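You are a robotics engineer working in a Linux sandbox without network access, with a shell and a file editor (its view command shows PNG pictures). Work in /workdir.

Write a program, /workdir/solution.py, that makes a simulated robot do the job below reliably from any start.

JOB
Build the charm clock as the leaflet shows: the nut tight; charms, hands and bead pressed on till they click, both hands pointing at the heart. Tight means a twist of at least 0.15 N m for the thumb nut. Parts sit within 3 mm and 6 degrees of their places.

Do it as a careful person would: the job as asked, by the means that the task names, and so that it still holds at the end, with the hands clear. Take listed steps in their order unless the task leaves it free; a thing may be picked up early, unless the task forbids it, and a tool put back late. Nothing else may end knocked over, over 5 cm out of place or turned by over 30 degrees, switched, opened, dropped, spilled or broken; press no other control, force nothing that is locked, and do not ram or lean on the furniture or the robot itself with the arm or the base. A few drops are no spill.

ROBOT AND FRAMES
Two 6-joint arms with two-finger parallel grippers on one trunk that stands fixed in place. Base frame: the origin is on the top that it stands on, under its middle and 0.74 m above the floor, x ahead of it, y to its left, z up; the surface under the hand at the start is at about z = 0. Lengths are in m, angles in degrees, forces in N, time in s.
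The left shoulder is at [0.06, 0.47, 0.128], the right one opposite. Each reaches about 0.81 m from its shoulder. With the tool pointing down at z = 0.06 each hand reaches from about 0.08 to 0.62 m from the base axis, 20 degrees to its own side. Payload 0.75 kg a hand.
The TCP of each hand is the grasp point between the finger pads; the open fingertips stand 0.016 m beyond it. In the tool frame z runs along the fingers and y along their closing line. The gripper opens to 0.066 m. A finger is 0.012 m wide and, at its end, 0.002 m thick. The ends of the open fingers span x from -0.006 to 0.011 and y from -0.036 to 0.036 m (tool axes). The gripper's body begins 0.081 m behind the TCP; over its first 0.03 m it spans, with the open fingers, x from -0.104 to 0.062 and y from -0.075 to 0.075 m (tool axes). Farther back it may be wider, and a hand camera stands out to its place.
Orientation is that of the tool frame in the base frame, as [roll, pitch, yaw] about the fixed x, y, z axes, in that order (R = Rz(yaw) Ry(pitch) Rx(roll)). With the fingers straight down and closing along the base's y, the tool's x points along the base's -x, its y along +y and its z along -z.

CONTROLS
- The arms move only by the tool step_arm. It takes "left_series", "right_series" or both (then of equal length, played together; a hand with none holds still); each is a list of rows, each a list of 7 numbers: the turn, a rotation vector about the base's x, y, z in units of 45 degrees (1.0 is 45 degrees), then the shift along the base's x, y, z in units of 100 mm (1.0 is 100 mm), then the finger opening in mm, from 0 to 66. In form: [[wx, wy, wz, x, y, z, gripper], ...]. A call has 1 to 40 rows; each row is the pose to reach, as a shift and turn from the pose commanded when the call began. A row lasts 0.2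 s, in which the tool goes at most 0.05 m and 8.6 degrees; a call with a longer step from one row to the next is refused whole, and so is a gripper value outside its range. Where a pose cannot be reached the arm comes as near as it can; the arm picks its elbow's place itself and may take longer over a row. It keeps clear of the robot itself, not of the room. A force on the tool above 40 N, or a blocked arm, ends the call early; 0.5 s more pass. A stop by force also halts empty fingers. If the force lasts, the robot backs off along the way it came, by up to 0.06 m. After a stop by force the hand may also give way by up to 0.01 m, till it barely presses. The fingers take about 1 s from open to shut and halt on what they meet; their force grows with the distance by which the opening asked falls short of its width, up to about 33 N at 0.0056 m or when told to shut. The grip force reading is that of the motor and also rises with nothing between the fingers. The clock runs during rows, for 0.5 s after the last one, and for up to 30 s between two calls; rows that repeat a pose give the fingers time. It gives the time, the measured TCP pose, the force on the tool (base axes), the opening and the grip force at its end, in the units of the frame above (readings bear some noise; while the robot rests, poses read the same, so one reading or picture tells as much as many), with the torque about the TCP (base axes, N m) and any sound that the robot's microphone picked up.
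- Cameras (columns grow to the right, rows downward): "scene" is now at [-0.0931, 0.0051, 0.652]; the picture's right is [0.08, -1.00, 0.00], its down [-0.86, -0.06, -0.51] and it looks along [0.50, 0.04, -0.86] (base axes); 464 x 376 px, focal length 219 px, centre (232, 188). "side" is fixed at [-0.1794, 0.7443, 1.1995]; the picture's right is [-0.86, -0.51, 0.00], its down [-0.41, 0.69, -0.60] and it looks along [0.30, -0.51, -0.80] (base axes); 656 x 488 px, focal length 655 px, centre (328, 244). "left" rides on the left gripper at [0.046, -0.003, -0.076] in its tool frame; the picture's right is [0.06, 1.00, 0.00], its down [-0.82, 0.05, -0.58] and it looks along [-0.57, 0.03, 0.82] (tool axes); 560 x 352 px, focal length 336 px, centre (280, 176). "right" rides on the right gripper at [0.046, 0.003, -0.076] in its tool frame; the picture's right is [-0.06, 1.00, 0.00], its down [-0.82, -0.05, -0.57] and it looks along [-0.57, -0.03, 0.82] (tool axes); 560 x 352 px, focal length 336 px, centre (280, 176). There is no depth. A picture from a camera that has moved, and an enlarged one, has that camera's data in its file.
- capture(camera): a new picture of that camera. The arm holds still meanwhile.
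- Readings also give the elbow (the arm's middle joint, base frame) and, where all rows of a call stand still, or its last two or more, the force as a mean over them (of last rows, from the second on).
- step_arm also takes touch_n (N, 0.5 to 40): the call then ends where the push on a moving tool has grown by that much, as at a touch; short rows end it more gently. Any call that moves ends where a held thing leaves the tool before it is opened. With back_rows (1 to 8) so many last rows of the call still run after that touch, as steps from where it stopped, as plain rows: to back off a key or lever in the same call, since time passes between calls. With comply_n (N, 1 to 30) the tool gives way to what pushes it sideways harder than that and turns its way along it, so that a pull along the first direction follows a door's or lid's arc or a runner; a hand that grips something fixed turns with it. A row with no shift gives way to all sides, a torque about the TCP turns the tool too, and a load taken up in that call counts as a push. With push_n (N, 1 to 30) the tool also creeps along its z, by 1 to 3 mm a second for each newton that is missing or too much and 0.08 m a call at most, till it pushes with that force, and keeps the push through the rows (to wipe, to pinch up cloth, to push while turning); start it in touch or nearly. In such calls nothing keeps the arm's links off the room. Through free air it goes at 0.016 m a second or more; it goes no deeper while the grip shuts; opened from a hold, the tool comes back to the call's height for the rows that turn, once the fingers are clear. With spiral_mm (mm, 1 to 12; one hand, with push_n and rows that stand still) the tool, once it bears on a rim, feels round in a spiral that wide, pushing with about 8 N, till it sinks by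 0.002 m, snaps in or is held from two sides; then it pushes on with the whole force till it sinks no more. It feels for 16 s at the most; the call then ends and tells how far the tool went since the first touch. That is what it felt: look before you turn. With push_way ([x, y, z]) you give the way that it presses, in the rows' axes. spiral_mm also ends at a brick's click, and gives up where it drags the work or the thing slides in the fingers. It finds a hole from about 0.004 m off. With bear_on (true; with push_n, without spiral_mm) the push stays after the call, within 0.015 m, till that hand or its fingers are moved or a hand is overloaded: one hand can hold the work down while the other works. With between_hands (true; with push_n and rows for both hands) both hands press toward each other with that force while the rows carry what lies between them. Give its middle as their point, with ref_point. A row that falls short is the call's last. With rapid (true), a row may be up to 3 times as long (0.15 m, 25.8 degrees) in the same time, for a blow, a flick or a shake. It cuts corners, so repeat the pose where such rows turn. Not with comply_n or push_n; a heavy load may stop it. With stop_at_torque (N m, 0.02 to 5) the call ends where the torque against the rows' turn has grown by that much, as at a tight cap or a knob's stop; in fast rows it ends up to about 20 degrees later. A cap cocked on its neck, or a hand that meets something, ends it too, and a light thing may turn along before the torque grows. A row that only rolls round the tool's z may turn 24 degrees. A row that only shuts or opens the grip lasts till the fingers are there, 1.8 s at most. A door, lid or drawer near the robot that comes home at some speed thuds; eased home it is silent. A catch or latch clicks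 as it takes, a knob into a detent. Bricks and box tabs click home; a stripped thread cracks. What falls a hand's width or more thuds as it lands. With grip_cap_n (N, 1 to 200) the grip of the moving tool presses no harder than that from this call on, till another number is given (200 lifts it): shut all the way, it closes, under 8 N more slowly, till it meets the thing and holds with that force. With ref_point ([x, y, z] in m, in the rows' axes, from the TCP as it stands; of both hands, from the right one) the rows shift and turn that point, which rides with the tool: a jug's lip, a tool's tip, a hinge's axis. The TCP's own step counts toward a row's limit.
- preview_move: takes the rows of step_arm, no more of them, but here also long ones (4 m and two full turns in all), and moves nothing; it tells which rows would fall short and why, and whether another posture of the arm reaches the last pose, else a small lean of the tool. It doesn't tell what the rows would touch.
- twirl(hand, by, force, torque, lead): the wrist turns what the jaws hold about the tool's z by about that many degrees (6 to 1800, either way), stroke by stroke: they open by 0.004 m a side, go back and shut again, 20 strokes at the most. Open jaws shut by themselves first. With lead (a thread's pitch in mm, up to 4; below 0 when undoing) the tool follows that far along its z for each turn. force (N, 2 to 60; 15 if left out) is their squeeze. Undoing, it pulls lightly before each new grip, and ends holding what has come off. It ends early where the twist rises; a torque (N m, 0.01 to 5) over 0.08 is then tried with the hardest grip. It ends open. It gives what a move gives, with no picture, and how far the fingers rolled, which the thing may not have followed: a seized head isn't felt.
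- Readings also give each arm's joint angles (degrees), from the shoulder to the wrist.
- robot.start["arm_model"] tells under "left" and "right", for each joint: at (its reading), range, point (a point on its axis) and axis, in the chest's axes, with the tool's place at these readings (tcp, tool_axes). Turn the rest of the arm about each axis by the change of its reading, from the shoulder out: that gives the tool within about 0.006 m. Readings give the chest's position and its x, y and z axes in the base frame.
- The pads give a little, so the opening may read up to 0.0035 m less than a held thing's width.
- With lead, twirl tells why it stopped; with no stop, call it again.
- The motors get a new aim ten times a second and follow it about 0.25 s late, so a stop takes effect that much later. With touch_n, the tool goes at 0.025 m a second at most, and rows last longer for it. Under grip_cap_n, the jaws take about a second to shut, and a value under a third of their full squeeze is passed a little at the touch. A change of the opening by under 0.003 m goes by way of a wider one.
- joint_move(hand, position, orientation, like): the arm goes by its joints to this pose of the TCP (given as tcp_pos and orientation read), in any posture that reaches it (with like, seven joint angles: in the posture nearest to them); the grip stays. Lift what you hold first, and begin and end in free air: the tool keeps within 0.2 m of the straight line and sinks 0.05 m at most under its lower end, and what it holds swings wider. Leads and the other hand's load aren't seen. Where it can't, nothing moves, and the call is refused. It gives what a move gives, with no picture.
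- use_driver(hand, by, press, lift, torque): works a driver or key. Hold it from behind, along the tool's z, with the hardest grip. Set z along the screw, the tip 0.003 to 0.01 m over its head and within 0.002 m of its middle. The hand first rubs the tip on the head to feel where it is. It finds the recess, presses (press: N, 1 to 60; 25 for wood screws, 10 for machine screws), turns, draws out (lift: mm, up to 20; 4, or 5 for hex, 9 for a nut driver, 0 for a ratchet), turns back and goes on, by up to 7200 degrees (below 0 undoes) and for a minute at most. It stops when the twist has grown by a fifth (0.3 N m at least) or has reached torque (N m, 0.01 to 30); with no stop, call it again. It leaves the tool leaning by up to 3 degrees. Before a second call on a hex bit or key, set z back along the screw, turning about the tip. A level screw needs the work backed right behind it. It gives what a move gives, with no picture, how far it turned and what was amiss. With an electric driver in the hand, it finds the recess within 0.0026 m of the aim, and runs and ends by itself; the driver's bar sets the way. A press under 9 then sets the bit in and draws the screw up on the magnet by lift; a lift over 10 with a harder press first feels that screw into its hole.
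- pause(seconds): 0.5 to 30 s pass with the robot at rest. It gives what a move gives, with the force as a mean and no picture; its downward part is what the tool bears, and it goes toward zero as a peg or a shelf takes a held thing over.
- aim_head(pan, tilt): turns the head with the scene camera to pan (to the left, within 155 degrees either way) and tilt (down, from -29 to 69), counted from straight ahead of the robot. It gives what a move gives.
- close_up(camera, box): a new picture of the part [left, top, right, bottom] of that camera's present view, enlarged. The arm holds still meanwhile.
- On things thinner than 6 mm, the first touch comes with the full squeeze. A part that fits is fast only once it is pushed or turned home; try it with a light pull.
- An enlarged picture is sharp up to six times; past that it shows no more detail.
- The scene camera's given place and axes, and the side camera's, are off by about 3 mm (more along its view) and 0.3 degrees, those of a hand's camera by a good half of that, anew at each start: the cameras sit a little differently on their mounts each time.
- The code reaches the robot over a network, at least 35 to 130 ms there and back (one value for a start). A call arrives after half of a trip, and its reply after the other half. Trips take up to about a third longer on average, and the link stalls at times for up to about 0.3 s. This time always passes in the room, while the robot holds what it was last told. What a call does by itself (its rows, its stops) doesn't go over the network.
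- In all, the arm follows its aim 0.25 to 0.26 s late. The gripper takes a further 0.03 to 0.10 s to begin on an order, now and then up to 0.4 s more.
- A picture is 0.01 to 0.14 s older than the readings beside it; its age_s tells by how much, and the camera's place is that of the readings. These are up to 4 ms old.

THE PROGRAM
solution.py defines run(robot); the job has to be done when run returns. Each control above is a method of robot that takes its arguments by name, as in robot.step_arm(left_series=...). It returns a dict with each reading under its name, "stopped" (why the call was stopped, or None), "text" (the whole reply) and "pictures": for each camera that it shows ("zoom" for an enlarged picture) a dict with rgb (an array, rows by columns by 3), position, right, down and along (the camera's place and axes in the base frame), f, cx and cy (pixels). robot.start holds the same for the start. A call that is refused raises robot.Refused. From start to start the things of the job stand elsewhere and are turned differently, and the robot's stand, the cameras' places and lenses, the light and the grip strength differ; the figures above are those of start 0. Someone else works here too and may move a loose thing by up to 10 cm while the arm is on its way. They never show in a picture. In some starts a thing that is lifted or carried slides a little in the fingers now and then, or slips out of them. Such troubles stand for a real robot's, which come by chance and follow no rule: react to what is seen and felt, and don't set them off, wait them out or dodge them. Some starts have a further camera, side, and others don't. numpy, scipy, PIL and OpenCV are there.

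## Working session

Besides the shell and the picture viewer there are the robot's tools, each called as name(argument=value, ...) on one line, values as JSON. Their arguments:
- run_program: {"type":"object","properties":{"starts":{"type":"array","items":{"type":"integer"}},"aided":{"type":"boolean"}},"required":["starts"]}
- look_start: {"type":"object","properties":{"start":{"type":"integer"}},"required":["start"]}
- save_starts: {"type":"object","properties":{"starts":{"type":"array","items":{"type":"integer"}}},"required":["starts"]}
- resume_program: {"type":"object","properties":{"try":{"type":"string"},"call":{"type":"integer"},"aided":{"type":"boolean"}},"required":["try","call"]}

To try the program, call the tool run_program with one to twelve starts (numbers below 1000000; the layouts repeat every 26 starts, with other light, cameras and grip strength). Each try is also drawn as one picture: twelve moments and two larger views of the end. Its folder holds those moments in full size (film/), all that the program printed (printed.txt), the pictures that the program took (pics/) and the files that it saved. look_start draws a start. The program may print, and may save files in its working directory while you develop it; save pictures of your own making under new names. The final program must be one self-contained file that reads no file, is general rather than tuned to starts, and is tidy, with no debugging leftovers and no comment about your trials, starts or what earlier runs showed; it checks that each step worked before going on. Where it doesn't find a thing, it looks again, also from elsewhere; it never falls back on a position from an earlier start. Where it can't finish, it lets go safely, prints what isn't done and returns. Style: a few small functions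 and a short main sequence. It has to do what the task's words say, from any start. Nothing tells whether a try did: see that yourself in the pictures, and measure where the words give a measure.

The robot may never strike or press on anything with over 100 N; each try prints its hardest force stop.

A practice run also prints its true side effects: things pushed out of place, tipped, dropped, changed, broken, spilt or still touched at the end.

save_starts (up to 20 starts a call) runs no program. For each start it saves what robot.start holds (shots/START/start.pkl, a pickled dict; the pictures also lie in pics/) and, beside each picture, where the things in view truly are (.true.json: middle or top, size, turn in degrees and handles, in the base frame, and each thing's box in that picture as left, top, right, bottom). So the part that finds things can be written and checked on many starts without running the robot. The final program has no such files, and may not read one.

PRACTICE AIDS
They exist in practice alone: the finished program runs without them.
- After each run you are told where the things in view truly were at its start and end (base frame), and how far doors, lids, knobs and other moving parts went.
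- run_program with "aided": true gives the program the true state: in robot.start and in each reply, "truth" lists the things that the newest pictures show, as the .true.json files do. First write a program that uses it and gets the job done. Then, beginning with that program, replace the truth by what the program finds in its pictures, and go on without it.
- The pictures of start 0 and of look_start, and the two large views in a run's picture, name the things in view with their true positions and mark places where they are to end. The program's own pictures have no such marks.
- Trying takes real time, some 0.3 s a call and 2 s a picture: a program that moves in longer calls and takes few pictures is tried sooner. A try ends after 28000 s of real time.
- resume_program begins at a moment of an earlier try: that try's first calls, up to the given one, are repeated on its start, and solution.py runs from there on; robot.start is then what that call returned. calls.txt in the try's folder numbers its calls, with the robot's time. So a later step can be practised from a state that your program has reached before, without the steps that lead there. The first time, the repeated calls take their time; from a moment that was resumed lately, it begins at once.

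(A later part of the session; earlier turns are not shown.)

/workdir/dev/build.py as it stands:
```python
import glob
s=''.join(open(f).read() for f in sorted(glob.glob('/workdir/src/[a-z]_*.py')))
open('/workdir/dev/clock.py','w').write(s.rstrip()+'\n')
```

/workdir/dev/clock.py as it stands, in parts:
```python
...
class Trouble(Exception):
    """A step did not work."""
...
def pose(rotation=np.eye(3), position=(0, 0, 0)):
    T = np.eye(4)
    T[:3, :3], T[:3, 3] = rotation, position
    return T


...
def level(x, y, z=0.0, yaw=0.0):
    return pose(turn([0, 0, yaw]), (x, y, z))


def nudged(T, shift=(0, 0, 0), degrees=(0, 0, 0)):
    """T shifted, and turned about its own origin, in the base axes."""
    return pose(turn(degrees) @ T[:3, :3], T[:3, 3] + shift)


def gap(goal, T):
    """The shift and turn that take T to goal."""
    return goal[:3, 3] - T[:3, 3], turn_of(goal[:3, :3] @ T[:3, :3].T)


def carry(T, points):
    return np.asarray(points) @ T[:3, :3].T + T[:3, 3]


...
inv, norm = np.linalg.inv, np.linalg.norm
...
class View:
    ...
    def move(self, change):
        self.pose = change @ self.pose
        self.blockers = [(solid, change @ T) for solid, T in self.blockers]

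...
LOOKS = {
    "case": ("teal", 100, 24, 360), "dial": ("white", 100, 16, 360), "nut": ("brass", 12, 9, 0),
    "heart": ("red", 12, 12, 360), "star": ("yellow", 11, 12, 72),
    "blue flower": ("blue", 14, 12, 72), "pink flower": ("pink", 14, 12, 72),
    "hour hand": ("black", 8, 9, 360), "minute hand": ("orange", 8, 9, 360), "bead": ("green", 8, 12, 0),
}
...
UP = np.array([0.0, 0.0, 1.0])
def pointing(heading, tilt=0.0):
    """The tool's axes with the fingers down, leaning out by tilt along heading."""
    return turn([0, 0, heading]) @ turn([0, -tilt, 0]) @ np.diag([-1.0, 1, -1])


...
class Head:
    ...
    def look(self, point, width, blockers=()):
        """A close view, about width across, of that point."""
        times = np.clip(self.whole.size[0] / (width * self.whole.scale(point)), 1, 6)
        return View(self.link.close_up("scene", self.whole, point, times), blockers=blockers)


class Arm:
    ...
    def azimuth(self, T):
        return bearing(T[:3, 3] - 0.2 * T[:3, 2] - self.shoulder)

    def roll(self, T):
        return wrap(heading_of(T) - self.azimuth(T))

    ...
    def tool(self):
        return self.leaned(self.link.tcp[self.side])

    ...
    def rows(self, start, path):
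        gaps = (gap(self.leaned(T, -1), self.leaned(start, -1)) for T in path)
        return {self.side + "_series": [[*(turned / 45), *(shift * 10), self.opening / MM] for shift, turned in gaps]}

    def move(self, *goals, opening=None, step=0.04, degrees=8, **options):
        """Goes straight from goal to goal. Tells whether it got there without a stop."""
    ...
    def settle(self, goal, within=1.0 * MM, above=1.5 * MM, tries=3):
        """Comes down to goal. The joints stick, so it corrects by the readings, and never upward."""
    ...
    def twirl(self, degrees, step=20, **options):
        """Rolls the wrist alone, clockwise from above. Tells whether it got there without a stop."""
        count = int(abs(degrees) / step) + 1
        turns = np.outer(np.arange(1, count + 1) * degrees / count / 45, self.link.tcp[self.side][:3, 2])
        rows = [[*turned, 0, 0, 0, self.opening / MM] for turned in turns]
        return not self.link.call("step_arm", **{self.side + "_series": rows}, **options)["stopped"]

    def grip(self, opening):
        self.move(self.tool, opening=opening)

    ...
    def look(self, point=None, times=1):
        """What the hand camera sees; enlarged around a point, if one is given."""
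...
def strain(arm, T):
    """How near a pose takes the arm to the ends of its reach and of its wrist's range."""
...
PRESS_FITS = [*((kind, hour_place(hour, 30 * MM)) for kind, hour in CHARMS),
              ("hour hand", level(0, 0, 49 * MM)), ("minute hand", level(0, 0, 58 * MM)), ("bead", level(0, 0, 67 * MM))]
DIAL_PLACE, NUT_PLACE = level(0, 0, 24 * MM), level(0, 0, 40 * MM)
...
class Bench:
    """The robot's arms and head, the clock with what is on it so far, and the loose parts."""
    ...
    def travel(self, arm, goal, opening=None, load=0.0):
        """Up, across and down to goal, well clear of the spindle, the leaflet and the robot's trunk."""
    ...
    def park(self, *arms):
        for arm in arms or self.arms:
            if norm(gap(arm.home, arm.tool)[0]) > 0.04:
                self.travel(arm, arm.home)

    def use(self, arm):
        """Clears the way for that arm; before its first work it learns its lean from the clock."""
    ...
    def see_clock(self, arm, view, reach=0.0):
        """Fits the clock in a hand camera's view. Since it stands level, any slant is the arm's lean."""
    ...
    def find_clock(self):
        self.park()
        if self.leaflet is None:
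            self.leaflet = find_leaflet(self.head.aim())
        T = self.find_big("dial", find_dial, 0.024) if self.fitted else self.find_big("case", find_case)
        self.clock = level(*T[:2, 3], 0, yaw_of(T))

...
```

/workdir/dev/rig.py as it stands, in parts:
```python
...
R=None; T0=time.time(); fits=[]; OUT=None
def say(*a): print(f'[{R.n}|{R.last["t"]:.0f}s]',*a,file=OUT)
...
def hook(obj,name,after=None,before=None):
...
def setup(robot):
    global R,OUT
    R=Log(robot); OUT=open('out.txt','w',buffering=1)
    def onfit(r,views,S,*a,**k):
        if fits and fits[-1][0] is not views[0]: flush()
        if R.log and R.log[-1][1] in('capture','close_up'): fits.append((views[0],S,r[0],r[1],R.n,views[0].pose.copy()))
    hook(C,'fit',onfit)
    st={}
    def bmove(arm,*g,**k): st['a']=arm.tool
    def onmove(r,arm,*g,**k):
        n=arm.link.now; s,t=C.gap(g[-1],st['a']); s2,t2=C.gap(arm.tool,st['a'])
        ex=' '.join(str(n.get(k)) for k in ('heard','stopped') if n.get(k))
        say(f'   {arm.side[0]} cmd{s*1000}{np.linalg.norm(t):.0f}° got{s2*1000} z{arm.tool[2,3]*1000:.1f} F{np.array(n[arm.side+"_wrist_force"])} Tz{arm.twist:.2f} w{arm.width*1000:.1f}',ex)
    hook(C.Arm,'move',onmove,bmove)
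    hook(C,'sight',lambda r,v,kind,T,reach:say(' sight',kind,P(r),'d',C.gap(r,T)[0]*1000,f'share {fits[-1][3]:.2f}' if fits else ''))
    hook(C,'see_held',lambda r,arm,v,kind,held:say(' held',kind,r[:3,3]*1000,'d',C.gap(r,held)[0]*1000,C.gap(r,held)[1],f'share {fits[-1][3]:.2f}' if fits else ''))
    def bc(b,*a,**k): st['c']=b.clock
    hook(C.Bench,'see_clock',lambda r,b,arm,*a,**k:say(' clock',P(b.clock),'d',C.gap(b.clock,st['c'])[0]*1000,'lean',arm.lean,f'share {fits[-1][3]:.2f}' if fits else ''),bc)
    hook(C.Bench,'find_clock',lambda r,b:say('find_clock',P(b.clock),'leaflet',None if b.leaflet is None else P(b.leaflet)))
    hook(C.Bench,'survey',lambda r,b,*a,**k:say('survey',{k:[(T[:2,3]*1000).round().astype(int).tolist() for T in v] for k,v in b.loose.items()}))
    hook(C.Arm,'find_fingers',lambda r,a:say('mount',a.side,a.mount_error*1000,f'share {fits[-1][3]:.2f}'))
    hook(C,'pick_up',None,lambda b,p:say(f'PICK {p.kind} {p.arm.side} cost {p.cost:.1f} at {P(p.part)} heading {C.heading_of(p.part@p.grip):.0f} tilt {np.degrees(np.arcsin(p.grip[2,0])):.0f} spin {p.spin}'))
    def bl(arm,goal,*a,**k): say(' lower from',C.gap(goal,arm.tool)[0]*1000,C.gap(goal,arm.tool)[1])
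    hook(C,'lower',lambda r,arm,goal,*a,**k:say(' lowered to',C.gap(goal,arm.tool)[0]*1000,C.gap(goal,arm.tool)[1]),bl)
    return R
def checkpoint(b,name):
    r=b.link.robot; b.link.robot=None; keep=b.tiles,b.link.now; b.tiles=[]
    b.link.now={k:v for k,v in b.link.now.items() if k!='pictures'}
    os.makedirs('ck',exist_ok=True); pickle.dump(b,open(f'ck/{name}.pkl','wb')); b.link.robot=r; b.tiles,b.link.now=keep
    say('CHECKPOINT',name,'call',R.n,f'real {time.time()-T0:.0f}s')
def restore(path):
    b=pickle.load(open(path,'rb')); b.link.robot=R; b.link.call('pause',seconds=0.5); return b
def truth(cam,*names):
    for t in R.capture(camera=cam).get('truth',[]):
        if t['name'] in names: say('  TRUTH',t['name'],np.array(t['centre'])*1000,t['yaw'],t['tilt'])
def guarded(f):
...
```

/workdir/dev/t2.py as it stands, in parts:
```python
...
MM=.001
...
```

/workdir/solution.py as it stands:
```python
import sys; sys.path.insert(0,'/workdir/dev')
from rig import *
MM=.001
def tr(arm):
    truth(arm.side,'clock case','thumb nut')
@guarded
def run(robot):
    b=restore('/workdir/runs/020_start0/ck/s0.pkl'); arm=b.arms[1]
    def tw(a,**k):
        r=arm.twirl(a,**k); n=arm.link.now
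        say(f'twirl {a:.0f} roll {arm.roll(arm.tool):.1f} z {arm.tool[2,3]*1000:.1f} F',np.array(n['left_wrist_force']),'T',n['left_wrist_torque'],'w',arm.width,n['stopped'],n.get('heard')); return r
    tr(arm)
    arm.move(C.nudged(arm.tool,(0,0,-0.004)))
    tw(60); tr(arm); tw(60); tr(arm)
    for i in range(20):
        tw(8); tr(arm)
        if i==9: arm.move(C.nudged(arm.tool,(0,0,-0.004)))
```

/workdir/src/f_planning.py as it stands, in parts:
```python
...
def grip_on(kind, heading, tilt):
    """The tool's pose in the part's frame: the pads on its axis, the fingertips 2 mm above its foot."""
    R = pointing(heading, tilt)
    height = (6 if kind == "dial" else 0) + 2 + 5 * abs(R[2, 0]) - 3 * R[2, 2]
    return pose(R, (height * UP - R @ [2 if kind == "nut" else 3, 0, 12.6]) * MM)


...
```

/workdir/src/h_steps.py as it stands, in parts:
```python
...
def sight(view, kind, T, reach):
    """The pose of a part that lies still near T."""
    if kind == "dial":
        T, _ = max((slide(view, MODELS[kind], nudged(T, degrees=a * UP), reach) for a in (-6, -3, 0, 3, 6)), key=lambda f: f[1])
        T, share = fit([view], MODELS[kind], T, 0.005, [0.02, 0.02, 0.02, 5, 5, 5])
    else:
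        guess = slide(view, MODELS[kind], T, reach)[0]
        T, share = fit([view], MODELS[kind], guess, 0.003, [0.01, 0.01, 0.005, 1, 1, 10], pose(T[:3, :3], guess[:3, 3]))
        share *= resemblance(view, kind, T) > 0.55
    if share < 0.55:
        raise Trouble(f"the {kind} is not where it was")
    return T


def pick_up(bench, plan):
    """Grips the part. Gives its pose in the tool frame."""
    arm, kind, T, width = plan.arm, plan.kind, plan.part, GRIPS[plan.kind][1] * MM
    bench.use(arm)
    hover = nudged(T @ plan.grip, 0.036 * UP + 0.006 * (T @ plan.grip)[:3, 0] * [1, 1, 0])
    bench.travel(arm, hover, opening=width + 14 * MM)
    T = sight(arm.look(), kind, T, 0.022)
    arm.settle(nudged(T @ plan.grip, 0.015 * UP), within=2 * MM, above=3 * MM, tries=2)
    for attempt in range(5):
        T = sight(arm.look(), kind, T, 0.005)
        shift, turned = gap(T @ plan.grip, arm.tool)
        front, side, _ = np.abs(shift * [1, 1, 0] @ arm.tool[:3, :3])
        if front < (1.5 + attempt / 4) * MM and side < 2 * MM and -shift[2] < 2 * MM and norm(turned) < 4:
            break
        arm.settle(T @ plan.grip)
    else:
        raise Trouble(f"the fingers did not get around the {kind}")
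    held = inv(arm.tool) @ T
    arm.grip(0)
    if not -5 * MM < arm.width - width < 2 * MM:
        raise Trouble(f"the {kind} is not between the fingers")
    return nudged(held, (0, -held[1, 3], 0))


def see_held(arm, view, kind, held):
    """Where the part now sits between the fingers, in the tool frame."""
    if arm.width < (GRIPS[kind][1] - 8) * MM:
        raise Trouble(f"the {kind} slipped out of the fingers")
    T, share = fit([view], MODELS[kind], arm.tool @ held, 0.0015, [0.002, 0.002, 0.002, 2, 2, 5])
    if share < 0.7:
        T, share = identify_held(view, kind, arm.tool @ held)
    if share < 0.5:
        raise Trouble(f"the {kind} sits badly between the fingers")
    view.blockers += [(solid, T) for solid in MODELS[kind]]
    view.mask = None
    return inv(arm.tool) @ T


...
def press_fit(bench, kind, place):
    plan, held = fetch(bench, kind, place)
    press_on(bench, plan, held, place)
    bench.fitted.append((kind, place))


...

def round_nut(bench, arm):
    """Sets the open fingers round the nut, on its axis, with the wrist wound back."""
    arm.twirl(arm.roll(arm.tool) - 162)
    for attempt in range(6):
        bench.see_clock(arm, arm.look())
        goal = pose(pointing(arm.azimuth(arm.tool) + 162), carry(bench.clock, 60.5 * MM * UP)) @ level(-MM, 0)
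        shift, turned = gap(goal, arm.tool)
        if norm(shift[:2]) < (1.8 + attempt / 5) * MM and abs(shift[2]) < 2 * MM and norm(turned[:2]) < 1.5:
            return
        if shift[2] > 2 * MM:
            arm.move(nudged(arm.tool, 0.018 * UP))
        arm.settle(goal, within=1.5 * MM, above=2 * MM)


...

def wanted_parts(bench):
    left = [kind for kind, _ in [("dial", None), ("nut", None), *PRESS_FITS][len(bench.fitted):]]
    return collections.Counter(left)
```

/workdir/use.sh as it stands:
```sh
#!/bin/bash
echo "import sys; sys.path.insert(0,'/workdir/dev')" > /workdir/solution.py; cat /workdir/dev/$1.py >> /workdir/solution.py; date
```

```bash
cd /workdir; cut -c1-200 runs/021_start0/out.txt | awk '/TRUTH/{printf " | %s %s %s",$(NF-2),$(NF-1),$NF;next}{printf "\n%s",$0}'
```

```text
 | 37.0] 63.0 0 | 45.0] 127.0 0
[3|268s]    l cmd[ 0.0  0.0 -4.0]0° got[ 0.1 -0.1 -0.1] z63.7 F[-2.5  3.5 13.1] Tz-0.06 w21.4 
[4|269s] twirl 60 roll 101.7 z 63.3 F [-1.1  0.4  3.2] T [0.16, -0.01, -0.01] w 0.0214 None None | 37.0] 63.0 0 | 45.0] 69.0 0
[6|270s] twirl 60 roll 41.4 z 63.3 F [-0.7 -1.0  2.3] T [-0.04, -0.01, 0.03] w 0.0214 None None | 37.0] 63.0 0 | 45.0] 9.0 0
[8|271s] twirl 8 roll 33.7 z 63.2 F [ 1.0 -3.8  4.7] T [0.07, 0.07, 0.01] w 0.0214 None None | 37.0] 63.0 0 | 45.0] 1.0 0
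[10|272s] twirl 8 roll 25.4 z 63.2 F [ 0.0 -1.3  3.0] T [0.09, 0.05, -0.01] w 0.0214 None None | 37.0] 63.0 0 | 45.0] -7.0 0
[12|273s] twirl 8 roll 17.4 z 63.2 F [ 1.2 -1.6  3.8] T [0.07, 0.03, 0.03] w 0.0214 None None | 37.0] 63.0 0 | 45.0] -15.0 0
[14|273s] twirl 8 roll 9.7 z 63.2 F [-0.2 -0.6  2.8] T [-0.16, 0.04, 0.02] w 0.0214 None None | 37.0] 63.0 0 | 45.0] -23.0 0
[16|274s] twirl 8 roll 1.5 z 63.2 F [-2.3  0.9  3.4] T [-0.14, 0.05, 0.08] w 0.0214 None None | 37.0] 63.0 0 | 45.0] -31.0 0
[18|275s] twirl 8 roll -6.7 z 63.1 F [ 0.5 -2.6  4.5] T [0.0, 0.02, 0.02] w 0.0214 None None | 37.0] 63.0 0 | 45.0] -39.0 0
[20|276s] twirl 8 roll -14.5 z 63.0 F [-0.4 -1.3  6.1] T [-0.06, 0.04, 0.04] w 0.0214 None None | 37.0] 63.0 0 | 45.0] -47.0 0
[22|277s] twirl 8 roll -21.8 z 62.9 F [ 2.4 -5.1  7.9] T [0.15, 0.08, 0.08] w 0.0214 None None | 37.0] 63.0 0 | 45.0] -55.0 0
[24|278s] twirl 8 roll -29.8 z 63.0 F [-1.7 -0.1  2.2] T [-0.05, -0.1, 0.2] w 0.0214 None None | 37.0] 63.0 0 | 45.0] -62.0 0
[26|278s] twirl 8 roll -36.6 z 62.9 F [ 1.2 -3.2  8.4] T [0.13, 0.01, 0.28] w 0.0214 None None | 37.0] 63.0 0 | 44.0] -68.0 0
[28|279s]    l cmd[ 0.0  0.0 -4.0]0° got[ 0.0  0.0 -0.1] z62.8 F[-1.1 -0.6 12.8] Tz0.24 w21.4 
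[29|280s] twirl 8 roll -44.1 z 62.4 F [-0.5 -1.9 12.2] T [0.16, 0.1, 0.38] w 0.0217 None None | 37.0] 63.0 0 | 44.0] -73.0 0
[31|281s] twirl 8 roll -52.7 z 61.5 F [-1.4 -2.1 10.7] T [0.14, 0.12, 0.29] w 0.0223 None None | 37.0] 63.0 0 | 44.0] -73.0 0
[33|281s] twirl 8 roll -61.4 z 61.0 F [-0.3 -0.6  6.9] T [0.11, 0.16, 0.18] w 0.023 None None | 37.0] 63.0 0 | 44.0] -73.0 0
[35|282s] twirl 8 roll -70.0 z 60.2 F [ 0.6 -2.4  6.1] T [0.06, 0.1, 0.07] w 0.0226 None None | 37.0] 63.0 0 | 44.0] -73.0 0
[37|283s] twirl 8 roll -78.8 z 59.8 F [ 0.5 -0.6  9.3] T [0.14, 0.17, -0.08] w 0.022 None None | 37.0] 63.0 0 | 44.0] -73.0 0
[39|284s] twirl 8 roll -85.7 z 59.5 F [-0.6 -1.3  4.3] T [0.03, 0.03, 0.19] w 0.0213 None None | 37.0] 63.0 0 | 44.0] -73.0 0
[41|285s] twirl 8 roll -92.4 z 59.2 F [ 1.0 -1.9 11.0] T [0.14, 0.16, 0.42] w 0.0217 None None | 37.0] 63.0 0 | 44.0] -74.0 0
[43|285s] twirl 8 roll -101.1 z 59.3 F [ 0.2 -1.3  4.8] T [0.21, 0.14, 0.26] w 0.0226 None None | 37.0] 63.0 0 | 44.0] -74.0 0
[45|286s] twirl 8 roll -111.0 z 59.1 F [ 0.5 -1.4  2.7] T [0.17, 0.08, -0.02] w 0.0224 None None | 37.0] 63.0 0 | 44.0] -75.0 0
[47|287s] twirl 8 roll -118.5 z 59.1 F [-1.1  0.3  4.0] T [0.08, 0.03, 0.07] w 0.0211 None None | 37.0] 63.0 0 | 44.0] -75.0 0
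[48|287s] END real 103s
```

```bash
cd /workdir; python3 - <<'E'
p='src/h_steps.py'; s=open(p).read()
a=s.index('def round_nut'); b=s.index('def wanted_parts')
s=s[:a]+'''def round_nut(bench, arm, fingertips):
    """Sets the open fingers round the nut, on its axis and at that height, with the wrist wound back."""
    arm.twirl(arm.roll(arm.tool) - 162)
    for attempt in range(7):
        bench.see_clock(arm, arm.look())
        goal = pose(pointing(arm.azimuth(arm.tool) + 162), carry(bench.clock, (fingertips + 15.6 * MM) * UP)) @ level(-MM, 0)
        shift, turned = gap(goal, arm.tool)
        if norm(shift[:2]) < (2 + attempt / 5) * MM and abs(shift[2]) < 2 * MM and norm(turned[:2]) < 1.5:
            return
        if shift[2] > 2 * MM:
            arm.move(nudged(arm.tool, 0.016 * UP))
        arm.settle(goal, within=1.5 * MM, above=2 * MM)
    raise Trouble("the fingers did not get round the nut")


def bear_down(arm):
    """Presses the clock to the table, so that it does not turn along. Tells how far the command sank."""
    for depth in (6, 9, 12, 15):
        arm.move(nudged(arm.tool, -(6 if depth == 6 else 3) * MM * UP))
        if arm.push > 9:
            break
    return depth * MM


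def tighten_nut(bench):
    """Runs the nut down its thread, stroke by stroke, until the twist is well over 0.15 N m."""
    arm = min(bench.arms, key=lambda arm: max(norm(bench.clock[:2, 3] - arm.shoulder[:2]), 0.53) + 0.001 * (arm.tool[2, 3] > 0.2))
    bench.use(arm)
    above = nudged(bench.clock, 0.095 * UP)
    bench.travel(arm, pose(pointing(arm.azimuth(above @ pose(pointing(0))) + arm.roll(arm.tool)), above[:3, 3]), opening=0.046)
    for stroke in range(12):
        round_nut(bench, arm, max(48.5 - stroke, 44.5) * MM)
        arm.grip(0)
        if not 0.018 < arm.width < 0.026:
            raise Trouble("the nut is not between the fingers")
        depth, twist = bear_down(arm), 0.0
        if not arm.twirl(324, stop_at_torque=0.1):
            depth = bear_down(arm)
            for _ in range(8):
                if twist < 0.26 and arm.roll(arm.tool) > -165:
                    arm.twirl(6)
                    twist = arm.twist
        arm.move(nudged(arm.tool, (depth + 2 * MM) * UP))
        arm.grip(0.046)
        if twist >= 0.26:
            arm.move(nudged(arm.tool, 0.04 * UP), step=0.015)
            return bench.fitted.append(("nut", NUT_PLACE))
    raise Trouble("the nut did not get tight")


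'''+s[b:]
s=s.replace('''[0.01, 0.01, 0.005, 1, 1, 10], pose''','''[0.01, 0.01, 0.005, 1, 1, 10 if LOOKS[kind][3] else 0.01], pose''')
s=s.replace('''[0.002, 0.002, 0.002, 2, 2, 5])''','''[0.002, 0.002, 0.002, 2, 2, 5 if LOOKS[kind][3] else 0.01])''')
s=s.replace('''        if front < (1.5 + attempt / 4) * MM and side < 2 * MM and -shift[2] < 2 * MM and norm(turned) < 4:
            break
''','''        if front < (1.5 + attempt / 4) * MM and side < 2 * MM and -shift[2] < 1.5 * MM and norm(turned) < 4:
            break
''')
s=s.replace('''    held = inv(arm.tool) @ T
    arm.grip(0)''','''    if arm.push > 6:
        arm.move(nudged(arm.tool, (2 + arm.push / 2) * MM * UP))
    held = inv(arm.tool) @ T
    arm.grip(0)''')
open(p,'w').write(s)
p='src/f_planning.py'; s=open(p).read()
s=s.replace('the fingertips 2 mm above its foot','the fingertips 3 mm above its foot').replace('if kind == "dial" else 0) + 2 + 5','if kind == "dial" else 0) + 3 + 5')
open(p,'w').write(s)
p='dev/rig.py'; s=open(p).read()
s=s.replace("    hook(C,'sight'","""    hook(C.Arm,'twirl',lambda r,arm,a,**k:say(f'   twirl {a:.0f} roll {arm.roll(arm.tool):.1f} z{arm.tool[2,3]*1000:.1f} Fz{arm.push:.1f} Tz{arm.twist:.2f} w{arm.width*1000:.1f}','' if r else 'STOP',arm.link.now.get('heard') or ''))
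    hook(C,'sight'""")
s=s.replace("def truth(cam,*names):\n    for t in R.capture(camera=cam).get('truth',[]):\n        if t['name'] in names:","def truth(cam,*names,near=None):\n    for t in R.capture(camera=cam).get('truth',[]):\n        if t['name'] in names or near is not None and np.linalg.norm(np.array(t['centre'][:2])-near[:2])<0.015:")
open(p,'w').write(s)
E
python3 dev/build.py
cat > dev/t3.py <<'E'
from rig import *
@guarded
def run(robot):
    b=restore('/workdir/runs/018_start55/ck/nut.pkl')
    C.tighten_nut(b); truth('scene','clock case','thumb nut')
    b.find_clock(); checkpoint(b,'tight')
    for i,(kind,place) in enumerate(C.PRESS_FITS[:5]):
        C.press_fit(b,kind,place)
        truth('right','clock case',near=(b.clock@place)[:3,3]); checkpoint(b,f'p{i}')
E
./use.sh t3
```

```text
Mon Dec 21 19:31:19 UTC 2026
```

resume_program(try="018_start55", call=84, aided=true)

```text
start 55: the program ran to its end; ended at 216 s after 123 calls; force stops 0; side effects: none; picture: runs/022_start55/film.png
truly, at the start (base frame, m): clock case middle [0.205, -0.023, 0.037], turned -88.0 degrees; clock dial middle [0.343, 0.289, 0.02], turned 6.0 degrees; thumb nut middle [0.111, 0.172, 0.005], turned -151.0 degrees; flower charm middle [0.178, -0.199, 0.006], turned -17.0 degrees; star charm middle [0.18, -0.258, 0.006], turned -157.0 degrees; flower charm middle [0.099, -0.242, 0.006], turned 112.0 degrees; heart charm middle [0.172, -0.396, 0.006], turned 118.0 degrees; flower charm middle [0.255, -0.183, 0.006], turned 55.0 degrees; flower charm middle [0.261, -0.25, 0.006], turned -23.0 degrees; star charm middle [0.235, -0.31, 0.006], turned 84.0 degrees; flower charm middle [0.254, -0.367, 0.006], turned -180.0 degrees; flower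 charm middle [0.398, -0.172, 0.006], turned 125.0 degrees; star charm middle [0.316, -0.249, 0.006], turned 166.0 degrees; flower charm middle [0.396, -0.307, 0.006], turned -155.0 degrees; flower charm middle [0.299, -0.331, 0.006], turned -85.0 degrees; hour hand middle [0.17, 0.193, 0.005], turned -8.0 degrees
truly, at the end (base frame, m): clock case middle [0.199, 0.001, 0.037], turned -78.0 degrees; clock dial middle [0.199, 0.001, 0.032], turned -77.0 degrees; thumb nut middle [0.199, 0.001, 0.044], turned -159.0 degrees; flower charm middle [0.178, -0.199, 0.006], turned -17.0 degrees; star charm middle [0.18, -0.258, 0.006], turned -157.0 degrees; flower charm middle [0.099, -0.242, 0.006], turned 112.0 degrees; heart charm middle [0.172, -0.396, 0.006], turned 118.0 degrees; flower charm middle [0.255, -0.183, 0.006], turned 55.0 degrees; flower charm middle [0.261, -0.25, 0.006], turned -23.0 degrees; star charm middle [0.235, -0.31, 0.006], turned 84.0 degrees; flower charm middle [0.254, -0.367, 0.006], turned -180.0 degrees; flower charm middle [0.398, -0.172, 0.006], turned 125.0 degrees; star charm middle [0.316, -0.249, 0.006], turned 166.0 degrees; flower charm middle [0.396, -0.307, 0.006], turned -155.0 degrees; flower charm middle [0.299, -0.331, 0.006], turned -85.0 degrees; hour hand middle [0.17, 0.193, 0.005], turned -8.0 degrees
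Traceback (most recent call last):
  File "/workdir/dev/rig.py", line 28, in g
    try: r=f(*a,**k)
           ~^^^^^^^^
  File "/workdir/dev/clock.py", line 928, in pick_up
    raise Trouble(f"the fingers did not get around the {kind}")
clock.Trouble: the fingers did not get around the heart
```

```bash
cd /workdir; cut -c1-160 runs/022_start55/out.txt
```

```text
[2|79s]    l cmd[-3.5 -2.6 13.8]3° got[-4.2 -5.4 19.8] z107.2 F[ 2.0 -4.6  1.0] Tz-0.01 w46.3 
[3|80s]    twirl -83 roll 162.5 z114.4 Fz-0.9 Tz0.01 w46.3  
[4|80s]  clock [205.4 -20.8   6.3] y3.0 t0.0 d [-0.2  0.7  0.0] lean [3.2 0.2 0.0] share 0.98
[5|82s]    l cmd[ -1.2   3.0 -42.0]2° got[ -2.2  -0.1 -36.2] z78.2 F[-0.5 -0.6  1.5] Tz0.00 w46.3 
[6|83s]    l cmd[ 0.9  3.1 -5.8]0° got[ 0.5  3.6 -8.1] z70.1 F[ 0.8 -0.4  0.4] Tz-0.02 w46.3 
[7|83s]  clock [205.3 -21.6   6.5] y3.0 t0.0 d [-0.1 -0.8  0.2] lean [3.2 0.3 0.0] share 1.00
[8|84s]    l cmd[0.0 0.0 0.0]0° got[ 0.1  0.4 -0.5] z69.8 F[-0.3  2.5  1.4] Tz-0.06 w22.1 
[9|85s]    l cmd[ 0.0  0.0 -6.0]0° got[ 0.1 -0.4 -0.2] z69.6 F[-0.1  1.5 11.9] Tz0.00 w21.4 
[10|89s]    twirl 324 roll -162.2 z68.3 Fz13.9 Tz-0.02 w21.3  
[11|90s]    l cmd[0.0 0.0 8.0]0° got[0.1 0.0 0.1] z68.4 F[-1.1  3.2 -2.3] Tz0.04 w21.3 
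[12|91s]    l cmd[0.0 0.0 0.0]0° got[ 2.5  0.7 -0.1] z68.3 F[-0.9  2.5  0.0] Tz-0.04 w45.8 
[13|95s]    twirl -325 roll 161.7 z63.3 Fz-1.3 Tz0.06 w45.8  
[14|95s]  clock [205.0 -20.2   6.7] y3.4 t0.0 d [-0.3  1.4  0.2] lean [3.2 0.2 0.0] share 1.00
[15|96s]    l cmd[ 0.0  0.0 16.0]0° got[-0.3  1.6  6.8] z70.3 F[ 0.2 -0.2 -2.1] Tz0.02 w45.8 
[16|96s]    l cmd[-0.6 -4.1 -0.5]2° got[ 1.3 -6.3  3.4] z73.7 F[ 1.3 -5.5 -0.4] Tz0.03 w45.8 
[17|97s]    l cmd[-1.9  2.2 -3.9]1° got[-1.5  1.7 -1.7] z72.0 F[ 1.1 -3.0 -1.0] Tz0.00 w45.8 
[18|98s]    l cmd[-0.4  0.5 -2.2]1° got[-0.2  0.2 -0.1] z71.9 F[ 0.9 -4.2  0.7] Tz0.02 w45.8 
[19|98s]  clock [204.7 -20.0   6.5] y3.1 t0.0 d [-0.3  0.2 -0.3] lean [3.2 0.2 0.0] share 1.00
[20|99s]    l cmd[-0.0  0.4 -2.3]1° got[-0.9  1.5 -0.5] z71.4 F[ 0.7 -0.4 -1.0] Tz-0.01 w45.8 
[21|99s]  clock [204.9 -20.2   6.3] y3.1 t0.0 d [ 0.3 -0.1 -0.2] lean [3.2 0.3 0.0] share 1.00
[22|100s]    l cmd[0.0 0.0 0.0]0° got[0.4 0.2 0.2] z71.5 F[ 1.2 -3.1  0.5] Tz0.00 w22.0 
[23|101s]    l cmd[ 0.0  0.0 -6.0]0° got[ 0.0 -0.7 -0.1] z71.4 F[ 0.8 -1.8  6.8] Tz-0.03 w21.6 
[24|102s]    l cmd[ 0.0  0.0 -3.0]0° got[ 0.1 -0.3 -0.2] z71.2 F[ 1.0  0.2 10.4] Tz-0.05 w21.5 
[25|106s]    twirl 324 roll -161.5 z70.2 Fz10.2 Tz-0.03 w21.5  
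[26|106s]    l cmd[ 0.0  0.0 11.0]0° got[0.0 1.1 0.0] z70.2 F[-1.1  4.2 -5.2] Tz0.02 w21.5 
[27|108s]    l cmd[0.0 0.0 0.0]0° got[ 0.0 -0.1  0.3] z70.5 F[-0.7  0.0 -0.6] Tz-0.05 w46.5 
[28|112s]    twirl -324 roll 160.9 z67.4 Fz-1.1 Tz-0.01 w46.5  
[29|112s]  clock [203.6 -16.9   6.9] y3.1 t0.0 d [-1.3  3.2  0.6] lean [3.2 0.3 0.0] share 1.00
[30|112s]    l cmd[0.2 1.5 0.0]2° got[0.6 1.7 0.1] z67.6 F[ 1.6 -5.9 -0.1] Tz0.00 w46.5 
[31|112s]  clock [203.4 -16.7   6.3] y2.9 t0.0 d [-0.3  0.3 -0.6] lean [3.1 0.4 0.0] share 1.00
[32|114s]    l cmd[0.0 0.0 0.0]0° got[-1.0 -0.3 -0.0] z67.4 F[ 1.2 -3.3  0.5] Tz-0.02 w22.1 
[33|115s]    l cmd[ 0.0  0.0 -6.0]0° got[ 0.0  0.1 -0.1] z67.3 F[ 1.2 -1.2  4.2] Tz-0.02 w22.1 
[34|115s]    l cmd[ 0.0  0.0 -3.0]0° got[-0.1 -0.7  0.1] z67.4 F[ 0.2 -0.8  5.8] Tz0.01 w21.3 
[35|116s]    l cmd[ 0.0  0.0 -3.0]0° got[0.0 0.0 0.0] z67.4 F[-0.5  0.7  8.3] Tz-0.05 w21.2 
[36|117s]    l cmd[ 0.0  0.0 -3.0]0° got[ 0.0  0.0 -0.1] z67.3 F[-1.5  2.7 10.4] Tz-0.03 w21.2 
[37|121s]    twirl 324 roll -160.9 z66.0 Fz8.3 Tz0.01 w21.3  
[38|122s]    l cmd[ 0.0  0.0 17.0]0° got[-0.7  2.6  3.0] z69.0 F[-1.2  2.2 -6.2] Tz0.04 w21.3 
[39|123s]    l cmd[0.0 0.0 0.0]0° got[ 0.8 -1.4  2.7] z71.7 F[-0.3  0.8 -0.8] Tz0.01 w46.1 
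[40|127s]    twirl -323 roll 161.1 z70.8 Fz0.2 Tz0.02 w46.1  
[41|127s]  clock [202.8 -13.6   6.7] y3.2 t0.0 d [-0.6  3.1  0.4] lean [3.2 0.4 0.0] share 1.00
[42|128s]    l cmd[-1.1  3.1 -3.0]1° got[-0.8  2.6 -3.6] z67.2 F[ 1.0 -6.4 -0.3] Tz0.00 w46.1 
[43|128s]  clock [202.6 -13.4   6.4] y2.9 t0.0 d [-0.2  0.2 -0.3] lean [3.2 0.3 0.0] share 1.00
[44|129s]    l cmd[0.0 0.0 0.0]0° got[-0.9 -0.6 -0.1] z67.3 F[ 1.5 -5.2  0.2] Tz0.03 w22.3 
[45|130s]    l cmd[ 0.0  0.0 -6.0]0° got[-0.1  0.1 -0.1] z67.2 F[ 1.2 -3.5  3.9] Tz0.00 w22.3 
[46|131s]    l cmd[ 0.0  0.0 -3.0]0° got[0.0 0.0 0.0] z67.2 F[0.1 0.0 7.1] Tz-0.01 w22.3 
[47|131s]    l cmd[ 0.0  0.0 -3.0]0° got[0.0 0.0 0.0] z67.2 F[-0.9  0.9  8.2] Tz-0.04 w22.2 
[48|132s]    l cmd[ 0.0  0.0 -3.0]0° got[-0.3 -0.8 -0.2] z67.0 F[-2.0  2.1 11.3] Tz-0.03 w21.0 
[49|136s]    twirl 324 roll -161.0 z65.9 Fz7.4 Tz0.05 w21.3  
[50|137s]    l cmd[ 0.0  0.0 17.0]0° got[-1.2  4.4  1.5] z67.4 F[-0.4  1.9 -4.7] Tz-0.01 w21.3 
[51|138s]    l cmd[0.0 0.0 0.0]0° got[-0.2 -1.2  1.9] z69.3 F[-0.9  0.6 -2.5] Tz-0.05 w46.3 
[52|142s]    twirl -323 roll 161.0 z68.6 Fz-1.2 Tz-0.04 w46.3  
[53|142s]  clock [201.4 -11.1   7.2] y3.1 t0.0 d [-1.2  2.3  0.8] lean [ 3.1 -0.5  0.0] share 0.65
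[54|143s]    l cmd[-1.7  3.5 -1.7]1° got[-2.3  4.0 -0.9] z68.1 F[ 1.5 -4.8  0.5] Tz-0.01 w46.3 
[55|143s]  clock [200.8  -7.7   6.6] y3.3 t0.0 d [-0.6  3.4 -0.6] lean [3.2 0.3 0.0] share 1.00
[56|144s]    l cmd[ 0.3  2.6 -1.5]1° got[-0.4  2.1 -1.4] z66.9 F[ 2.0 -5.6 -0.2] Tz0.03 w46.3 
[57|144s]  clock [201.2  -7.9   6.4] y3.4 t0.0 d [ 0.4 -0.2 -0.3] lean [3.2 0.3 0.0] share 1.00
[58|146s]    l cmd[0.0 0.0 0.0]0° got[0.0 0.1 0.1] z66.9 F[ 0.5 -4.2 -0.3] Tz-0.02 w22.2 
[59|146s]    l cmd[ 0.0  0.0 -6.0]0° got[-0.1  0.0 -0.1] z66.8 F[0.1 0.0 6.0] Tz-0.04 w22.2 
[60|147s]    l cmd[ 0.0  0.0 -3.0]0° got[ 0.0  0.1 -0.1] z66.7 F[ 0.2 -0.2  7.3] Tz-0.05 w22.2 
[61|148s]    l cmd[ 0.0  0.0 -3.0]0° got[ 0.0 -1.0 -0.1] z66.6 F[0.2 0.6 8.7] Tz-0.06 w21.5 
[62|149s]    l cmd[ 0.0  0.0 -3.0]0° got[ 0.0  0.0 -0.1] z66.5 F[-1.1  2.2 10.9] Tz-0.04 w21.4 
[63|153s]    twirl 324 roll -160.9 z65.2 Fz10.4 Tz0.04 w21.5  
[64|153s]    l cmd[ 0.0  0.0 17.0]0° got[-1.0  4.5  1.7] z66.9 F[-0.4  2.5 -6.3] Tz0.04 w21.5 
[65|154s]    l cmd[0.0 0.0 0.0]0° got[ 0.2 -2.0  2.7] z69.6 F[-0.3  0.3 -1.7] Tz0.02 w46.2 
[66|158s]    twirl -323 roll 160.8 z67.9 Fz-0.3 Tz-0.02 w46.2  
[67|158s]  clock [201.0  -7.1   7.6] y4.5 t0.0 d [-0.1  0.8  1.2] lean [ 3.2 -0.6  0.0] share 0.64
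[68|160s]    l cmd[0.0 0.0 0.0]0° got[-3.3 -0.8 -0.0] z68.2 F[ 0.6 -6.3 -0.6] Tz0.06 w21.3 
[69|161s]    l cmd[ 0.0  0.0 -6.0]0° got[-0.1  0.0  0.0] z68.2 F[ 1.0 -1.6  5.0] Tz-0.04 w21.3 
[70|161s]    l cmd[ 0.0  0.0 -3.0]0° got[0.0 0.0 0.0] z68.2 F[-1.0  0.6  6.5] Tz-0.04 w21.3 
[71|162s]    l cmd[ 0.0  0.0 -3.0]0° got[-0.1  0.1 -0.1] z68.1 F[-0.6 -0.4  8.7] Tz-0.01 w21.3 
[72|163s]    l cmd[ 0.0  0.0 -3.0]0° got[0.0 0.0 0.0] z68.1 F[-1.4  2.0 11.0] Tz-0.01 w21.3 
[73|168s]    twirl 324 roll -162.1 z66.4 Fz6.0 Tz0.00 w21.3  
[74|169s]    l cmd[ 0.0  0.0 17.0]0° got[-2.3  6.5  2.8] z69.2 F[-0.5  2.3 -7.0] Tz0.01 w21.3 
[75|170s]    l cmd[0.0 0.0 0.0]0° got[-0.3 -0.4  0.7] z69.9 F[ 0.4 -0.2 -1.9] Tz-0.02 w46.2 
[76|174s]    twirl -324 roll 161.1 z70.2 Fz-0.2 Tz-0.03 w46.2  
[77|174s]  clock [201.1  -4.4   7.6] y6.0 t0.0 d [0.1 2.8 0.0] lean [ 3.6 -1.1  0.0] share 0.60
[78|175s]    l cmd[-0.5  4.2 -2.6]1° got[-1.2  4.5 -2.5] z67.8 F[ 1.4 -5.9 -0.8] Tz-0.01 w46.2 
[79|175s]  clock [198.5   0.9   6.6] y5.0 t0.0 d [-2.6  5.3 -1.1] lean [3.1 0.2 0.0] share 1.00
[80|176s]    l cmd[-2.1  4.9 -1.3]1° got[-2.2  4.9  0.0] z68.0 F[ 1.8 -5.2 -0.8] Tz0.00 w46.2 
[81|176s]  clock [198.2   1.3   5.9] y5.1 t0.0 d [-0.3  0.4 -0.7] lean [3.1 0.3 0.0] share 1.00
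[82|178s]    l cmd[0.0 0.0 0.0]0° got[-0.2 -0.4  0.1] z67.7 F[ 0.7 -3.4 -0.4] Tz0.02 w22.2 
[83|178s]    l cmd[ 0.0  0.0 -6.0]0° got[-0.1  0.1  0.0] z67.7 F[0.4 0.9 5.0] Tz-0.04 w22.2 
[84|179s]    l cmd[ 0.0  0.0 -3.0]0° got[ 0.0  0.1 -0.1] z67.6 F[0.2 0.0 7.5] Tz-0.06 w22.2 
[85|180s]    l cmd[ 0.0  0.0 -3.0]0° got[-0.1  0.0  0.0] z67.6 F[-0.9  1.9 10.8] Tz-0.04 w22.2 
[86|184s]    twirl 324 roll -102.8 z65.9 Fz-0.7 Tz-0.08 w21.2 STOP 
[87|184s]    l cmd[ 0.0  0.0 -6.0]0° got[-0.1 -0.2 -0.1] z65.8 F[-1.3  3.7  7.3] Tz-0.07 w21.2 
[88|185s]    l cmd[ 0.0  0.0 -3.0]0° got[0.0 0.0 0.0] z65.8 F[-1.5  5.7 12.8] Tz-0.08 w21.2 
[89|186s]    twirl 6 roll -106.2 z65.5 Fz7.7 Tz0.27 w21.2  
[90|187s]    l cmd[ 0.0  0.0 11.0]0° got[-0.1  1.6  0.5] z66.0 F[-1.0  3.3 -0.7] Tz0.04 w21.2 
[91|188s]    l cmd[0.0 0.0 0.0]0° got[ 0.4 -0.4  3.1] z69.1 F[-0.2  2.2 -0.5] Tz0.02 w46.3 
[92|189s]    l cmd[ 0.0  0.0 40.0]0° got[ 0.1  0.1 27.5] z96.6 F[ 0.0 -0.7 -2.9] Tz-0.04 w46.3 
[93|189s]   TRUTH clock case [199.0   1.0  37.0] -78.0 0
[93|189s]   TRUTH thumb nut [199.0   1.0  44.0] -159.0 0
[95|195s]    l cmd[132.4 468.2 183.4]178° got[130.6 464.4 198.7] z295.3 F[-2.1  0.1 -2.9] Tz-0.01 w46.3 
[97|195s] find_clock [199.3   1.5   0.0] y12.9 t0.0 leaflet [470.0 -60.0   0.0] y-4.0 t0.0
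[97|195s] CHECKPOINT tight call 97 real 346s
[97|195s] PICK heart right cost 0.9 at [ 171.4 -398.4    0.0] y-151.3 t0.0 heading 29 tilt 0 spin 0
[98|199s]    r cmd[-144.6  424.0 -120.3]74° got[-146.2  418.1 -123.5] z156.8 F[-0.4 -3.2 -0.4] Tz-0.02 w66.1 
[99|199s]  clock [203.5  -4.9  -1.4] y15.7 t0.0 d [ 4.3 -6.4 -1.4] lean [ 1.5 -2.3  0.0] share 1.00
[100|202s]    r cmd[ -15.5 -347.5 -102.1]46° got[ -15.5 -343.1  -94.1] z62.6 F[-0.4  0.1  1.6] Tz-0.01 w40.1 
[101|202s]  sight heart [ 172.0 -403.0    0.6] y-149.2 t0.4 d [ 0.6 -4.6  0.6] share 1.00
[102|204s]    r cmd[  5.9  -5.8 -24.9]2° got[  5.4  -3.9 -21.1] z41.1 F[-0.4  0.2  1.7] Tz0.03 w40.1 
[103|204s]    r cmd[ 0.5 -1.9 -3.8]0° got[-0.1 -0.1 -0.3] z40.8 F[-0.1  0.1  1.1] Tz0.01 w40.1 
[104|204s]  sight heart [ 171.5 -403.1    1.8] y-148.9 t1.0 d [-0.5 -0.1  1.2] share 1.00
[105|205s]    r cmd[ -0.3  -1.7 -18.7]1° got[-0.5  0.3  0.0] z40.7 F[-0.8  0.6  1.5] Tz0.04 w40.1 
[106|206s]    r cmd[  0.2  -2.0 -18.7]1° got[-0.1 -0.1 -0.1] z40.6 F[-0.1  1.5  1.1] Tz0.03 w40.1 
[107|207s]    r cmd[  0.3  -1.9 -18.6]1° got[ 0.1  0.3 -0.2] z40.4 F[-0.5 -0.4  1.4] Tz0.00 w40.1 
[108|207s]  sight heart [ 171.5 -403.1    1.8] y-148.8 t1.5 d [-0.1  0.0 -0.1] share 1.00
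[109|208s]    r cmd[ -0.1  -1.5 -18.4]1° got[-0.2  0.6 -0.0] z40.3 F[1.1 0.1 1.0] Tz0.02 w40.2 
[110|208s]    r cmd[  0.1  -2.2 -18.4]1° got[ 0.2  0.0 -0.2] z40.1 F[ 0.3 -0.2  1.8] Tz0.01 w40.1 
[111|209s]    r cmd[ -0.1  -2.2 -18.2]1° got[-0.1  0.0  0.0] z40.1 F[0.0 0.5 2.5] Tz0.04 w40.1 
[112|209s]  sight heart [ 171.5 -402.9    2.0] y-148.9 t1.7 d [0.0 0.2 0.2] share 1.00
[113|210s]    r cmd[ -0.1  -1.5 -18.0]1° got[-0.1  0.4 -0.1] z40.0 F[ 0.7 -0.7  1.9] Tz0.02 w40.3 
[114|211s]    r cmd[  0.0  -1.9 -17.9]1° got[ 0.0  0.0 -0.1] z39.9 F[ 0.9 -0.2  2.5] Tz0.06 w40.0 
[115|212s]    r cmd[  0.0  -1.9 -17.8]1° got[-0.1  0.0  0.0] z39.9 F[0.8 0.6 2.8] Tz0.03 w40.1 
[116|212s]  sight heart [ 171.5 -402.9    2.0] y-148.8 t2.0 d [-0.0 -0.0  0.0] share 1.00
[117|212s]    r cmd[ -0.1  -1.5 -17.7]2° got[-0.1  0.4 -0.0] z39.9 F[0.3 0.1 2.4] Tz0.04 w40.1 
[118|213s]    r cmd[  0.0  -1.9 -17.7]2° got[0.0 0.0 0.0] z39.9 F[ 0.5 -0.7  2.7] Tz0.06 w40.1 
[119|214s]    r cmd[  0.0  -1.9 -17.7]2° got[0.0 0.0 0.0] z39.9 F[1.0 1.0 3.0] Tz0.03 w40.1 
[120|214s]  sight heart [ 171.5 -402.9    1.9] y-148.8 t2.2 d [ 0.1  0.0 -0.1] share 1.00
[121|215s]    r cmd[ -0.1  -1.5 -17.7]2° got[-0.1  0.4  0.1] z39.9 F[1.2 0.3 3.5] Tz0.03 w40.1 
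[122|216s]    r cmd[  0.0  -1.9 -17.8]2° got[0.0 0.0 0.0] z39.9 F[ 1.1 -0.4  2.0] Tz0.02 w40.1 
[123|216s]    r cmd[  0.0  -1.9 -17.8]2° got[ 0.0  0.0 -0.1] z39.8 F[ 0.5 -0.2  3.2] Tz0.06 w40.1 
[123|216s] !! pick_up the fingers did not get around the heart
Traceback (most recent call last):
  File "/workdir/dev/rig.py", line 73, in run
    try: f(R)
         ~^^^
  File "solution.py", line 9, in run
    C.press_fit(b,kind,place)
    ~~~~~~~~~~~^^^^^^^^^^^^^^
  File "/workdir/dev/clock.py", line 1017, in press_fit
    plan, held = fetch(bench, kind, place)
                 ~~~~~^^^^^^^^^^^^^^^^^^^^
  File "/workdir/dev/clock.py", line 1013, in fetch
    return plan, pick_up(bench, plan)
                 ~~~~~~~^^^^^^^^^^^^^
  File "/workdir/dev/rig.py", line 28, in g
    try: r=f(*a,**k)
           ~^^^^^^^^
  File "/workdir/dev/clock.py", line 928, in pick_up
    raise Trouble(f"the fingers did not get around the {kind}")
clock.Trouble: the fingers did not get around the heart
[123|216s] END real 377s
```

```bash
cd /workdir; python3 - <<'E'
import pickle
L=pickle.load(open('runs/022_start55/log.pkl','rb'))
for n,name,kw,e,last in L:
    if n in(102,103,105): print(e['text'].split('\n')[-3:], e['right_joint angles'])
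import numpy as np
s=pickle.load(open('shots/3/start.pkl','rb')); np.set_printoptions(precision=3,suppress=True)
for k,v in s['arm_model']['right'].items(): print(k,np.array(v).tolist())
E
grep -l preview dev/*.py
```

```text
['chest position: [-0.0, 0.0001, 0.128]', 'chest axes: [[1.0, 0.0, 0.0], [0.0, 1.0, 0.0], [0.0, 0.0, 1.0]]', 'head pan, tilt: [-0.1, 55.0]'] [33.6, -30.9, 0.0, 156.7, -1.6, 56.1, 3.6]
['chest position: [-0.0, 0.0001, 0.128]', 'chest axes: [[1.0, 0.0, 0.0], [0.0, 1.0, 0.0], [0.0, 0.0, 1.0]]', 'head pan, tilt: [-0.1, 55.0]'] [33.6, -30.9, 0.0, 156.7, -1.6, 56.0, 3.6]
['chest position: [-0.0, 0.0001, 0.128]', 'chest axes: [[1.0, 0.0, 0.0], [0.0, 1.0, 0.0], [0.0, 0.0, 1.0]]', 'head pan, tilt: [-0.1, 55.0]'] [33.6, -30.9, 0.0, 156.7, -1.6, 56.0, 3.6]
at [37.93, -3.6, 0.0, 84.08, -0.01, 100.4, 37.73]
range [[-175.0, 175.0], [-104.0, 70.0], [0.0, 0.0], [2.0, 178.0], [-175.0, 175.0], [-105.0, 126.0], [-175.0, 175.0]]
point [[0.06, -0.47, -0.048], [0.06, -0.47, 0.0], [0.06, -0.47, 0.0], [0.092, -0.4451, 0.3032], [0.2476, -0.3238, 0.3363], [0.3254, -0.2632, 0.3528], [0.3241, -0.2642, 0.2481]]
axis [[0.0, 0.0, 1.0], [-0.6146, 0.7888, 0.0], [0.0, 0.0, 0.0], [-0.6146, 0.7888, 0.0], [0.7779, 0.6062, 0.1654], [-0.6146, 0.7888, -0.0002], [-0.0119, -0.0096, -0.9999]]
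slides [False, False, False, False, False, False, False]
tcp [0.3231, -0.2651, 0.1531]
tool_axes [[-0.9999, -0.0025, 0.0112], [-0.0026, 1.0, -0.0095], [-0.0111, -0.0096, -0.9999]]
```

```bash
cd /workdir; python3 - <<'E'
import pickle
L=pickle.load(open('runs/022_start55/log.pkl','rb'))
for n,name,kw,e,last in L:
    if n in(102,105): print([l for l in e['text'].split('\n') if not l.startswith(('left_','right_','chest'))], [k for k in e if not k.startswith(('left_','right_'))])
E
cat > dev/t4.py <<'E'
from rig import *
@guarded
def run(robot):
    b=C.Bench(robot); b.park()
    arm=b.arms[0]
    def pv(x,y,z,h,t):
        G=C.pose(C.pointing(h,t),(x,y,z))
        t0=time.time()
        r=robot.preview_move(**arm.rows(arm.tool,[C.nudged(G,(0,0,0.06)),G]))
        say(x,y,z,h,t,round(C.strain(arm,G),1),f'{time.time()-t0:.1f}s',{k:v for k,v in r.items() if k not in('truth','pictures')})
    for h,t in ((29,0),(29,-12),(29,-24),(29,15),(119,0),(-61,0),(-130,0),(-130,15),(119,15),(119,-15)): pv(.1715,-.403,0.02,h,t)
    for h,t in ((0,0),(90,0),(90,20),(180,0),(-30,0),(180,20)): pv(.025,-.099,0.02,h,t)
    for h,t in ((0,0),(90,0),(90,-20),(180,0)): pv(.038,-.345,0.02,h,t)
    pv(0.4,0.1,0.02,60,0); pv(0.4,0.1,0.02,60,30); pv(0.3,-.2,0.02,-130,0)
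E
./use.sh t4
```

```text
['t: 203.5', "right hand out of reach, approached as far as the arm can: row 2 (row 2: the arm would meet the robot's body; short by 0.004 m and 0.0 degrees)", "right joints allow a turn about the tool's z of: [0.0, 0.0]", 'head pan, tilt: [-0.1, 55.0]'] ['stopped', 'text', 't', 'right hand out of reach, approached as far as the arm can', "right joints allow a turn about the tool's z of", 'chest position', 'chest axes', 'head pan, tilt', 'truth', 'pictures']
['t: 205.1', "right hand out of reach, approached as far as the arm can: row 1 (row 1: the arm would meet the robot's body; short by 0.009 m and 0.0 degrees)", "right joints allow a turn about the tool's z of: [0.0, 0.0]", 'head pan, tilt: [-0.1, 55.0]'] ['stopped', 'text', 't', 'right hand out of reach, approached as far as the arm can', "right joints allow a turn about the tool's z of", 'chest position', 'chest axes', 'head pan, tilt', 'truth', 'pictures']
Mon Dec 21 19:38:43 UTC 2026
```

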